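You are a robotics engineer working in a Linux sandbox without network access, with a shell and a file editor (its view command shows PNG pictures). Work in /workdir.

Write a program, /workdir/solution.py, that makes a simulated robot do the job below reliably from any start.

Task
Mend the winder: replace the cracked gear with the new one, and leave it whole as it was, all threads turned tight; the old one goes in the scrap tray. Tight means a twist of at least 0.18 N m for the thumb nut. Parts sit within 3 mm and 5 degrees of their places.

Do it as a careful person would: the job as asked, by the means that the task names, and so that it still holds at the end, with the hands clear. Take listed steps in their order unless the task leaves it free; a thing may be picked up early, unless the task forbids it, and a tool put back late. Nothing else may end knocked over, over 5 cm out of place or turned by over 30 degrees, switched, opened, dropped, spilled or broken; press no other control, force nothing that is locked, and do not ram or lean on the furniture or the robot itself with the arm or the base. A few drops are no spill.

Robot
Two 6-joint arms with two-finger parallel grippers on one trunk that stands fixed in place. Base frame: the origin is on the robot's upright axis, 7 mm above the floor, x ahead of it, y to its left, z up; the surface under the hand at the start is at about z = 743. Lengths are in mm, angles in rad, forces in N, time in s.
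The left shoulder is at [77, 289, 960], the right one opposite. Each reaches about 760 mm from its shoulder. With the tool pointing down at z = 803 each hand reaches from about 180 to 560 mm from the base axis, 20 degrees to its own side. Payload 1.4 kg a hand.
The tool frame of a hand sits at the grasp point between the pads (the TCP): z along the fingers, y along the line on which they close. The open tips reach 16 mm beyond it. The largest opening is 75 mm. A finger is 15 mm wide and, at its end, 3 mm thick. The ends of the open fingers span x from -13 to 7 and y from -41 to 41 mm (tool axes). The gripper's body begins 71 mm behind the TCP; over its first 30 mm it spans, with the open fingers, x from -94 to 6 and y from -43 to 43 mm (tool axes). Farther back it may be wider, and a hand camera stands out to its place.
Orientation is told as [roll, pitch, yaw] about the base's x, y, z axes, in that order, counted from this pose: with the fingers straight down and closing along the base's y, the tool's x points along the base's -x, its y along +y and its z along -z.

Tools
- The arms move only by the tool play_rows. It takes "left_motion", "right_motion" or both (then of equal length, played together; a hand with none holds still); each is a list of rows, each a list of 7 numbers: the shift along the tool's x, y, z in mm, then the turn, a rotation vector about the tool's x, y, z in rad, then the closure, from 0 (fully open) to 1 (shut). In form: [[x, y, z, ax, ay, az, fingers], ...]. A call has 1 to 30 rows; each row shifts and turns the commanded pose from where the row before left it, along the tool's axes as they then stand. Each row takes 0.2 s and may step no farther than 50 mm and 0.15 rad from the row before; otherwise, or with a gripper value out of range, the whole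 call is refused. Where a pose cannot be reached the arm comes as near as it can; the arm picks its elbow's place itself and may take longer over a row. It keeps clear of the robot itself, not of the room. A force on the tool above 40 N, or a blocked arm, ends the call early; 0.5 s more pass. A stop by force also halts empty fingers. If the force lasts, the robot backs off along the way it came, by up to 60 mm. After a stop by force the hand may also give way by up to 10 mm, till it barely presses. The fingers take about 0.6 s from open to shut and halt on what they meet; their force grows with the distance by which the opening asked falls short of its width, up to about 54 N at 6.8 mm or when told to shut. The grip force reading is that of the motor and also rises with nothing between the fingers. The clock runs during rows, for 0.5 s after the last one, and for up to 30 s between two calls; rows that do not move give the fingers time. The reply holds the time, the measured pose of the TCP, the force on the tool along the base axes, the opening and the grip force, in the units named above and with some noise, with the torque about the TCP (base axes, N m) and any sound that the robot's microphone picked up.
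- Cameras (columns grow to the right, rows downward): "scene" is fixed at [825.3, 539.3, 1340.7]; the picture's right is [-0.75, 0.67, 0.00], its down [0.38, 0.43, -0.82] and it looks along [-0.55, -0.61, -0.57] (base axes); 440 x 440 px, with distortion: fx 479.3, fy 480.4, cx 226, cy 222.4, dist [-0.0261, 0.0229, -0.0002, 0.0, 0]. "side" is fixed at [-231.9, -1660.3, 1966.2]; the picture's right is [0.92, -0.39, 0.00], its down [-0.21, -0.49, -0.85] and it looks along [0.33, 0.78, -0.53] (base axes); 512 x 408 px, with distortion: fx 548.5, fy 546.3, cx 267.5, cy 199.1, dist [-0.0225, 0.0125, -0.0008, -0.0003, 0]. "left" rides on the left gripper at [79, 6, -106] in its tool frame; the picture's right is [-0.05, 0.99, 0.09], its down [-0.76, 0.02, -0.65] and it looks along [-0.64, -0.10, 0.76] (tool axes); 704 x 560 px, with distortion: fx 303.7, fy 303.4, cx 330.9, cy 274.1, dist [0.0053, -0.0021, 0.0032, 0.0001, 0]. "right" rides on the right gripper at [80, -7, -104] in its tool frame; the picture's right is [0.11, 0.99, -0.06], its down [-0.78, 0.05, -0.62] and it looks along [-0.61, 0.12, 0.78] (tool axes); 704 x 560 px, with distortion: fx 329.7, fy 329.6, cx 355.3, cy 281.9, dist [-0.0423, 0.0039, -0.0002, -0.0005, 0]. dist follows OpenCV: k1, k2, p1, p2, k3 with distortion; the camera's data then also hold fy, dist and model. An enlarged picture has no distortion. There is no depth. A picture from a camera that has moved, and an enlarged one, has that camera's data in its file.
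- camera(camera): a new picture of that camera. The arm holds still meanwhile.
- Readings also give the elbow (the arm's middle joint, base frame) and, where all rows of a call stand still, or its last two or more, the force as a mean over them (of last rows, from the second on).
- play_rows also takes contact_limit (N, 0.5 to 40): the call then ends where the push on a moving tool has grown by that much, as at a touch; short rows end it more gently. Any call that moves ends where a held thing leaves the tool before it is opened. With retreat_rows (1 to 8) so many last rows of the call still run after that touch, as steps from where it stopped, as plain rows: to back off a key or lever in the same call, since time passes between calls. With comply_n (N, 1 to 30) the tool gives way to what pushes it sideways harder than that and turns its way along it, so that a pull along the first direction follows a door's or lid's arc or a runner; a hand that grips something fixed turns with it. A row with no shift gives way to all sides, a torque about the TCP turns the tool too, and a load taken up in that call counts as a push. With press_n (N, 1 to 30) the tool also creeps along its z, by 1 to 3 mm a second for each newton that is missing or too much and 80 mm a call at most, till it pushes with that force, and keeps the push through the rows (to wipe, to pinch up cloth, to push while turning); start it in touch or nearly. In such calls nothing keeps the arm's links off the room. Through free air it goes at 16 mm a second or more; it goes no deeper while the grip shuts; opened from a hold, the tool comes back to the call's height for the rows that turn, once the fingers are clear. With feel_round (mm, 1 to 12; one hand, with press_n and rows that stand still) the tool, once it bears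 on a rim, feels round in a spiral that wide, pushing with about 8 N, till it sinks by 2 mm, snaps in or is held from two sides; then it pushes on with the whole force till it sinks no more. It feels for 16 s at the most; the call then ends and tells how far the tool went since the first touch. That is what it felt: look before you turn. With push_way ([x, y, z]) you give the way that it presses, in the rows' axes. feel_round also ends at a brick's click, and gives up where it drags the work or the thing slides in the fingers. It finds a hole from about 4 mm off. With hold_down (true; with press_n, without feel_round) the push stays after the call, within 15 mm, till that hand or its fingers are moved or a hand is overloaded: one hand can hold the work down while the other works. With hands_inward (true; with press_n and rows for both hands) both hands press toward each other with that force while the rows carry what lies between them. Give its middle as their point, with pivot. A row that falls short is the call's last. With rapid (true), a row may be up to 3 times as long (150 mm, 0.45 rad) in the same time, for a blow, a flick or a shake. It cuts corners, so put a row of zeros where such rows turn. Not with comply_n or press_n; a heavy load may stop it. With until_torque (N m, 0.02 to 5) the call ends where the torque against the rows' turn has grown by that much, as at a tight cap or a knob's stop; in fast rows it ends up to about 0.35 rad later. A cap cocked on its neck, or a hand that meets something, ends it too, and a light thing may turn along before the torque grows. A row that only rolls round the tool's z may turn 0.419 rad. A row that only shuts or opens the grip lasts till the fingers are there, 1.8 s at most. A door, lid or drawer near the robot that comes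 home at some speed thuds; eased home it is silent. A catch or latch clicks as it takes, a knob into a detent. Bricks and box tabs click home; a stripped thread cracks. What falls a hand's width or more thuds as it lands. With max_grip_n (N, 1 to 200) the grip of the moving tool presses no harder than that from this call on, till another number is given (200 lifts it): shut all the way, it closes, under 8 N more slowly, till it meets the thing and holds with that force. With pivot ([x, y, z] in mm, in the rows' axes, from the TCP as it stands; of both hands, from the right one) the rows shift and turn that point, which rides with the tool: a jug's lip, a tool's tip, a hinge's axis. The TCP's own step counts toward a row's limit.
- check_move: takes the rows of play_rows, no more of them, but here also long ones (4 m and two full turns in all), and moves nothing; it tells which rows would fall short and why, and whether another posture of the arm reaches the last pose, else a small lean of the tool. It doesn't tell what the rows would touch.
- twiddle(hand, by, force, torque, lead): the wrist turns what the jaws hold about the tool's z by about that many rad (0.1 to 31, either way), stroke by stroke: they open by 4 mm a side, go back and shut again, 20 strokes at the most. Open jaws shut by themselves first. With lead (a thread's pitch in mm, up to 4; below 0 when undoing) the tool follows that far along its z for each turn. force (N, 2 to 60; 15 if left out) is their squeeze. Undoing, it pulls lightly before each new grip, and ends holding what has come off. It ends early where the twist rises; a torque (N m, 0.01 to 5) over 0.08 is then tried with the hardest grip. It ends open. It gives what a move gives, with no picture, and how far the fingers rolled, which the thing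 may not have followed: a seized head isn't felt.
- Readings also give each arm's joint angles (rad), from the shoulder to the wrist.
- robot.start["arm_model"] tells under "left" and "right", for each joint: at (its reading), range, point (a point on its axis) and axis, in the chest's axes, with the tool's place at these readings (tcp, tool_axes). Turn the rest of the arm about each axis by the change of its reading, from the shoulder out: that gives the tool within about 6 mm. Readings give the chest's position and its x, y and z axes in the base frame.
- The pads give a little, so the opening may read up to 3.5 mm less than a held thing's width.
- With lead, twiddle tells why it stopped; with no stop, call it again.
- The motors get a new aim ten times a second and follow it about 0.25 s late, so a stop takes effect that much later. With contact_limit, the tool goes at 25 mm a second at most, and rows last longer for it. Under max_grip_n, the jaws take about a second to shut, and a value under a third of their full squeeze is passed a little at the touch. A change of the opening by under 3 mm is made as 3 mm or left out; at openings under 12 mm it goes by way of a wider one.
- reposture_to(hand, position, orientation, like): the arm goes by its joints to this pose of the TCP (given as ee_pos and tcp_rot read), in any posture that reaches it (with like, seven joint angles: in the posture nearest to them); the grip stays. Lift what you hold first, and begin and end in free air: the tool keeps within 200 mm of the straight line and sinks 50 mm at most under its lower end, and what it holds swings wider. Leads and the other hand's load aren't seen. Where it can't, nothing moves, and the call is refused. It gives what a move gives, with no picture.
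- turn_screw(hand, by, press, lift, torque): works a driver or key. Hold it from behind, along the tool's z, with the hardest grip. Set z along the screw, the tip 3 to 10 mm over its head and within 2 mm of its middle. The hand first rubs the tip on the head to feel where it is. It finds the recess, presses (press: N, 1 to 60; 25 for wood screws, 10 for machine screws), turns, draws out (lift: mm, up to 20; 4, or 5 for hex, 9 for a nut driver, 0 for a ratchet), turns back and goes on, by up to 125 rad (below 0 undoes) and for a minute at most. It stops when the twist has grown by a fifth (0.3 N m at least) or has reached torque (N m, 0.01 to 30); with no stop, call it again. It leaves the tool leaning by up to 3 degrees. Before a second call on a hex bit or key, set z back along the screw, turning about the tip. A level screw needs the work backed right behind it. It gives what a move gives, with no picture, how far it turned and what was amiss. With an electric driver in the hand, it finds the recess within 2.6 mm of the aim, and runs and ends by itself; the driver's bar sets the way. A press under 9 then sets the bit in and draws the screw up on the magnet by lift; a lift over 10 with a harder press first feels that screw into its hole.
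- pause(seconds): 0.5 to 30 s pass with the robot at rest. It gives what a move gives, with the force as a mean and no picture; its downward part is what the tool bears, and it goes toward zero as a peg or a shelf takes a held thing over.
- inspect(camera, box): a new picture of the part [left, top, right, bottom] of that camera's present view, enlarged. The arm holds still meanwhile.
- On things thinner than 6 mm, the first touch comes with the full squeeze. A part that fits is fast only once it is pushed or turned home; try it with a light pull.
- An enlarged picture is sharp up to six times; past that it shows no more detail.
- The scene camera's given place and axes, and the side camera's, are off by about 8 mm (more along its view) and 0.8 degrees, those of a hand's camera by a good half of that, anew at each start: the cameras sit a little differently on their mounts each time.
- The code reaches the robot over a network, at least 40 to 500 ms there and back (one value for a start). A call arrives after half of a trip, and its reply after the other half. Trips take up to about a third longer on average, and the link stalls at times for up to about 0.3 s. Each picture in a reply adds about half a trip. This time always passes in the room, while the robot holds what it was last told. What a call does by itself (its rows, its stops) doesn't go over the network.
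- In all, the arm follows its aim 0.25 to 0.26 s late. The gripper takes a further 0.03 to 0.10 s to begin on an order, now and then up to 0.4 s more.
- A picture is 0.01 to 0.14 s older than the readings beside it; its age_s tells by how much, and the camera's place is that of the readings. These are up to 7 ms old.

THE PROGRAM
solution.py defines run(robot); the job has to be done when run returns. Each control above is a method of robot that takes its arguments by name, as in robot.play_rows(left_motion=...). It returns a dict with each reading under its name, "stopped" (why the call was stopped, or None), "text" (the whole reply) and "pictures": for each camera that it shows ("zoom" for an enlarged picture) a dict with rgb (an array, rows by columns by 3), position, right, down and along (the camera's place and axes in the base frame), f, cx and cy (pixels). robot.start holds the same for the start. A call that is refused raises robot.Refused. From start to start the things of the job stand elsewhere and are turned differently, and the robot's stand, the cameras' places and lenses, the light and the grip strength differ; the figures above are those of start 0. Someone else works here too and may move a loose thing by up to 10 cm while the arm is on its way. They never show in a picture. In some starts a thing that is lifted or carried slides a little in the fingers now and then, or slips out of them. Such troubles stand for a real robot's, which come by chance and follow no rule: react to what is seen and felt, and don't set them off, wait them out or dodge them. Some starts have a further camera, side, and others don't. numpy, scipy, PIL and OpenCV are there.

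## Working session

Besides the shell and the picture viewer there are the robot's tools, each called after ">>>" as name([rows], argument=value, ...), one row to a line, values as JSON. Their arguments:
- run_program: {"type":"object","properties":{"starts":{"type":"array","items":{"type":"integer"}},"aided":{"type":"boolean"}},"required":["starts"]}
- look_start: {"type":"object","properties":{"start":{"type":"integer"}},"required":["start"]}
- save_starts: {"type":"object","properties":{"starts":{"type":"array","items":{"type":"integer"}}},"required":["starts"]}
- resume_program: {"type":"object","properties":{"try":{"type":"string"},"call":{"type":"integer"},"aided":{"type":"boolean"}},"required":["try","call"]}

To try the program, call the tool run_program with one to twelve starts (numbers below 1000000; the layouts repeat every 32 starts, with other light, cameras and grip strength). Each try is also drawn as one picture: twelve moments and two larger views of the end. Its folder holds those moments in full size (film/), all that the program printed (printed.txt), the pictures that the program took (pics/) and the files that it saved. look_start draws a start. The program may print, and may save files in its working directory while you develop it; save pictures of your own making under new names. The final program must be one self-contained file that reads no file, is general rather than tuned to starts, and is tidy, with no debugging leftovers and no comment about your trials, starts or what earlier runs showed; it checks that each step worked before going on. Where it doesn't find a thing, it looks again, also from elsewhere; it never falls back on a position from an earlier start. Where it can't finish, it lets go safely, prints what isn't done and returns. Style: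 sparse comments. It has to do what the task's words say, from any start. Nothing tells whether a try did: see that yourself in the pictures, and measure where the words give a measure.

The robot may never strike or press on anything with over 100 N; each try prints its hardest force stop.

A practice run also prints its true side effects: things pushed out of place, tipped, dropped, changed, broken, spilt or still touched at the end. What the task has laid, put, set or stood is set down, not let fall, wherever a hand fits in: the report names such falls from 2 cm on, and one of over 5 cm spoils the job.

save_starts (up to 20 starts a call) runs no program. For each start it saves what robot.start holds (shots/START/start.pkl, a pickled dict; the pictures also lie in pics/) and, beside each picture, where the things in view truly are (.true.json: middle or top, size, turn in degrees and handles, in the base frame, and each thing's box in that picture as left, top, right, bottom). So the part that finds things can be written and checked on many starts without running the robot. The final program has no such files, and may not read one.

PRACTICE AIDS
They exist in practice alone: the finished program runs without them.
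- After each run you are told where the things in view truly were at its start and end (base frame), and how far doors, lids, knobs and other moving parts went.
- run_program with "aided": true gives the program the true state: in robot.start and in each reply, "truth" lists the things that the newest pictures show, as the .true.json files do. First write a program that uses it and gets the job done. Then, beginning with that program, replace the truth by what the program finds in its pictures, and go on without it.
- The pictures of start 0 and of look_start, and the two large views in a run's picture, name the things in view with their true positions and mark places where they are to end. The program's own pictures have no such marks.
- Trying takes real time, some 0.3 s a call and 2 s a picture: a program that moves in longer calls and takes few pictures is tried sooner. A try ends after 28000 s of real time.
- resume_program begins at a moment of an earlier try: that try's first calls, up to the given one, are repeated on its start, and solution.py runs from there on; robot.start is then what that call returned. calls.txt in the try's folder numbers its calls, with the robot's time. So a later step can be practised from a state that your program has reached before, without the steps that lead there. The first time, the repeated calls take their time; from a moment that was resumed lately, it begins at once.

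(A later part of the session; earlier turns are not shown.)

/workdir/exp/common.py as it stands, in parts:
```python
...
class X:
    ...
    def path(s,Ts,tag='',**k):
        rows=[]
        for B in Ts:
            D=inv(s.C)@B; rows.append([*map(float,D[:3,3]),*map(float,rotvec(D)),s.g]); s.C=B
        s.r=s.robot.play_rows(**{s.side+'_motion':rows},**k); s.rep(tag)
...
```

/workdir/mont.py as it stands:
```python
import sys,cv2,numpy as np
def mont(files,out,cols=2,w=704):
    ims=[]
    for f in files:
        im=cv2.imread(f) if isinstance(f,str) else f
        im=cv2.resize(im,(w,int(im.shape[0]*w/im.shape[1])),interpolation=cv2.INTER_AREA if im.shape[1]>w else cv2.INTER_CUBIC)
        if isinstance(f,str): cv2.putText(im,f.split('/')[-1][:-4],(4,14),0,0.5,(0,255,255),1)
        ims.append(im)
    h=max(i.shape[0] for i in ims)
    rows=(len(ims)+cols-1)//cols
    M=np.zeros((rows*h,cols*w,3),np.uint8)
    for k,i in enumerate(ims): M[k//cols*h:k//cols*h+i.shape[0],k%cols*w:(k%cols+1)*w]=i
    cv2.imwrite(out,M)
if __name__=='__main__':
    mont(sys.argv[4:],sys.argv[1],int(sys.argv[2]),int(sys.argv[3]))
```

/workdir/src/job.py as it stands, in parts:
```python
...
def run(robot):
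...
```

View /tmp/m.png

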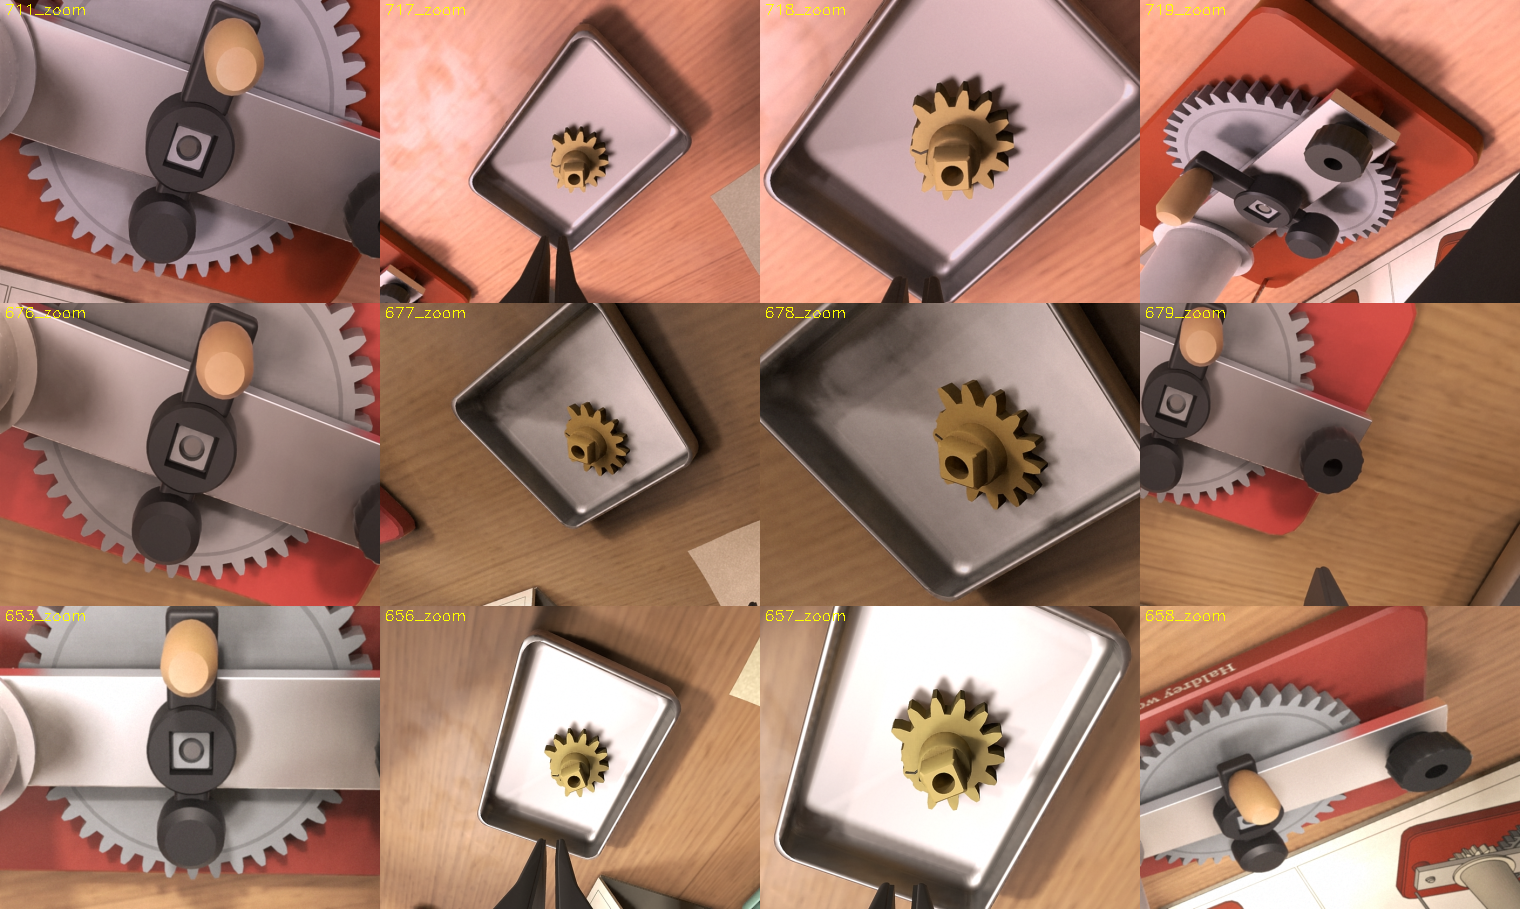

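View /tmp/m2.png

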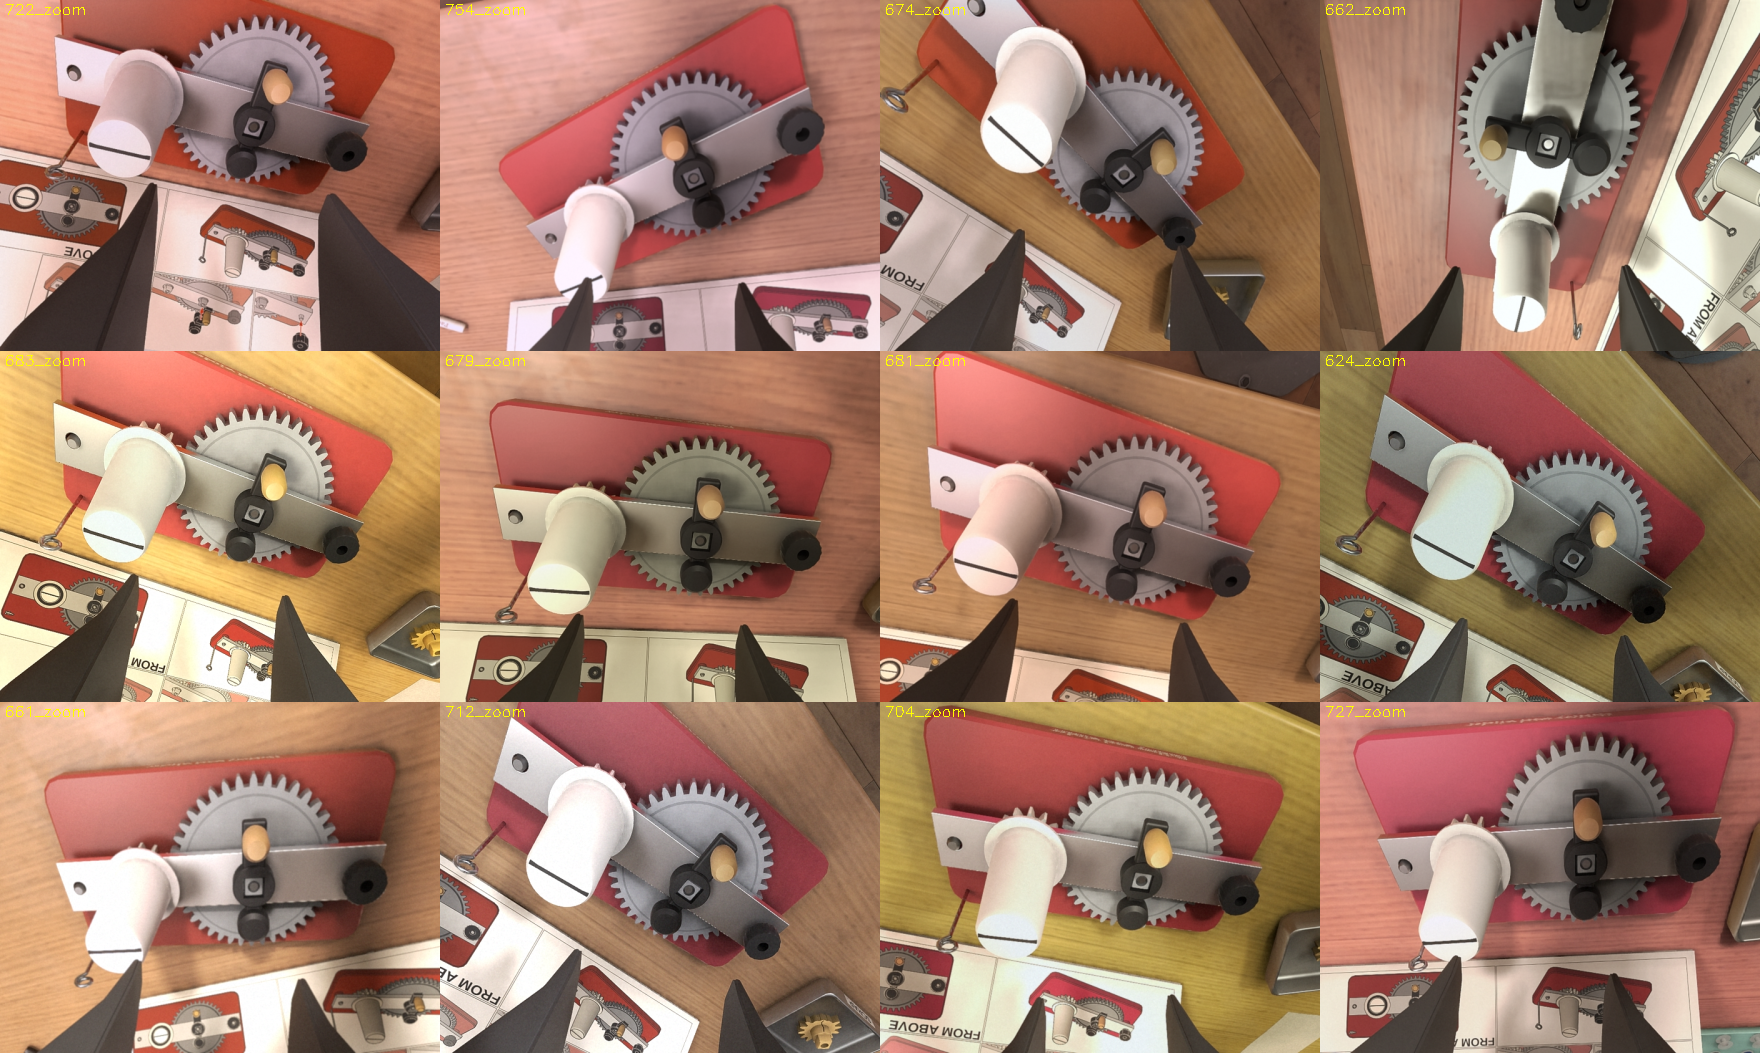

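```bash
cd /workdir && cat > /tmp/s.py <<'E'
import glob,os,sys,subprocess
out=[]
for st in (1050,1053,1054):
    F=sorted(glob.glob(f'/workdir/runs/049_start{st}/pics/*.png'),key=lambda f:int(os.path.basename(f).split('_')[0]))
    k=max(i for i,f in enumerate(F) if 'zoom' not in f)
    out+=F[k-4:k+2]
subprocess.run(['./py','mont.py','/tmp/m.png','6','330',*out])
E
./py /tmp/s.py
```

```text
(no output)
```

View /tmp/m.png

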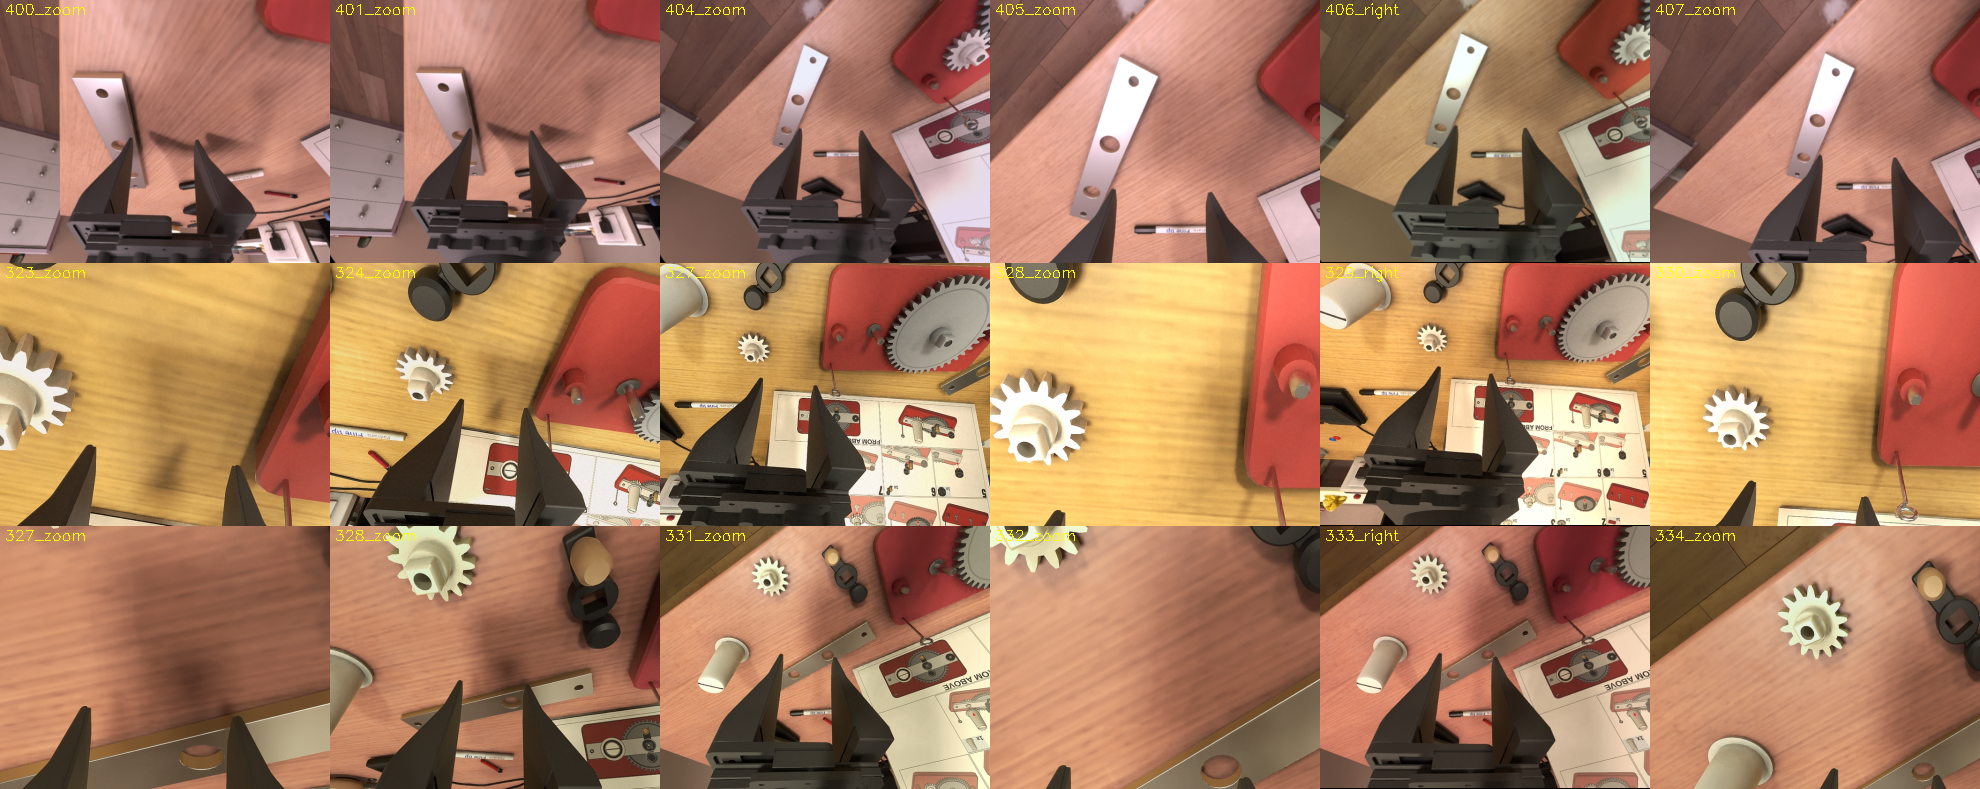

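```bash
cd /workdir && cmp solution.py old/final42.py; df -h . | tail -1
```

```text
/dev/vda        252G   11G   71G  13% /
```

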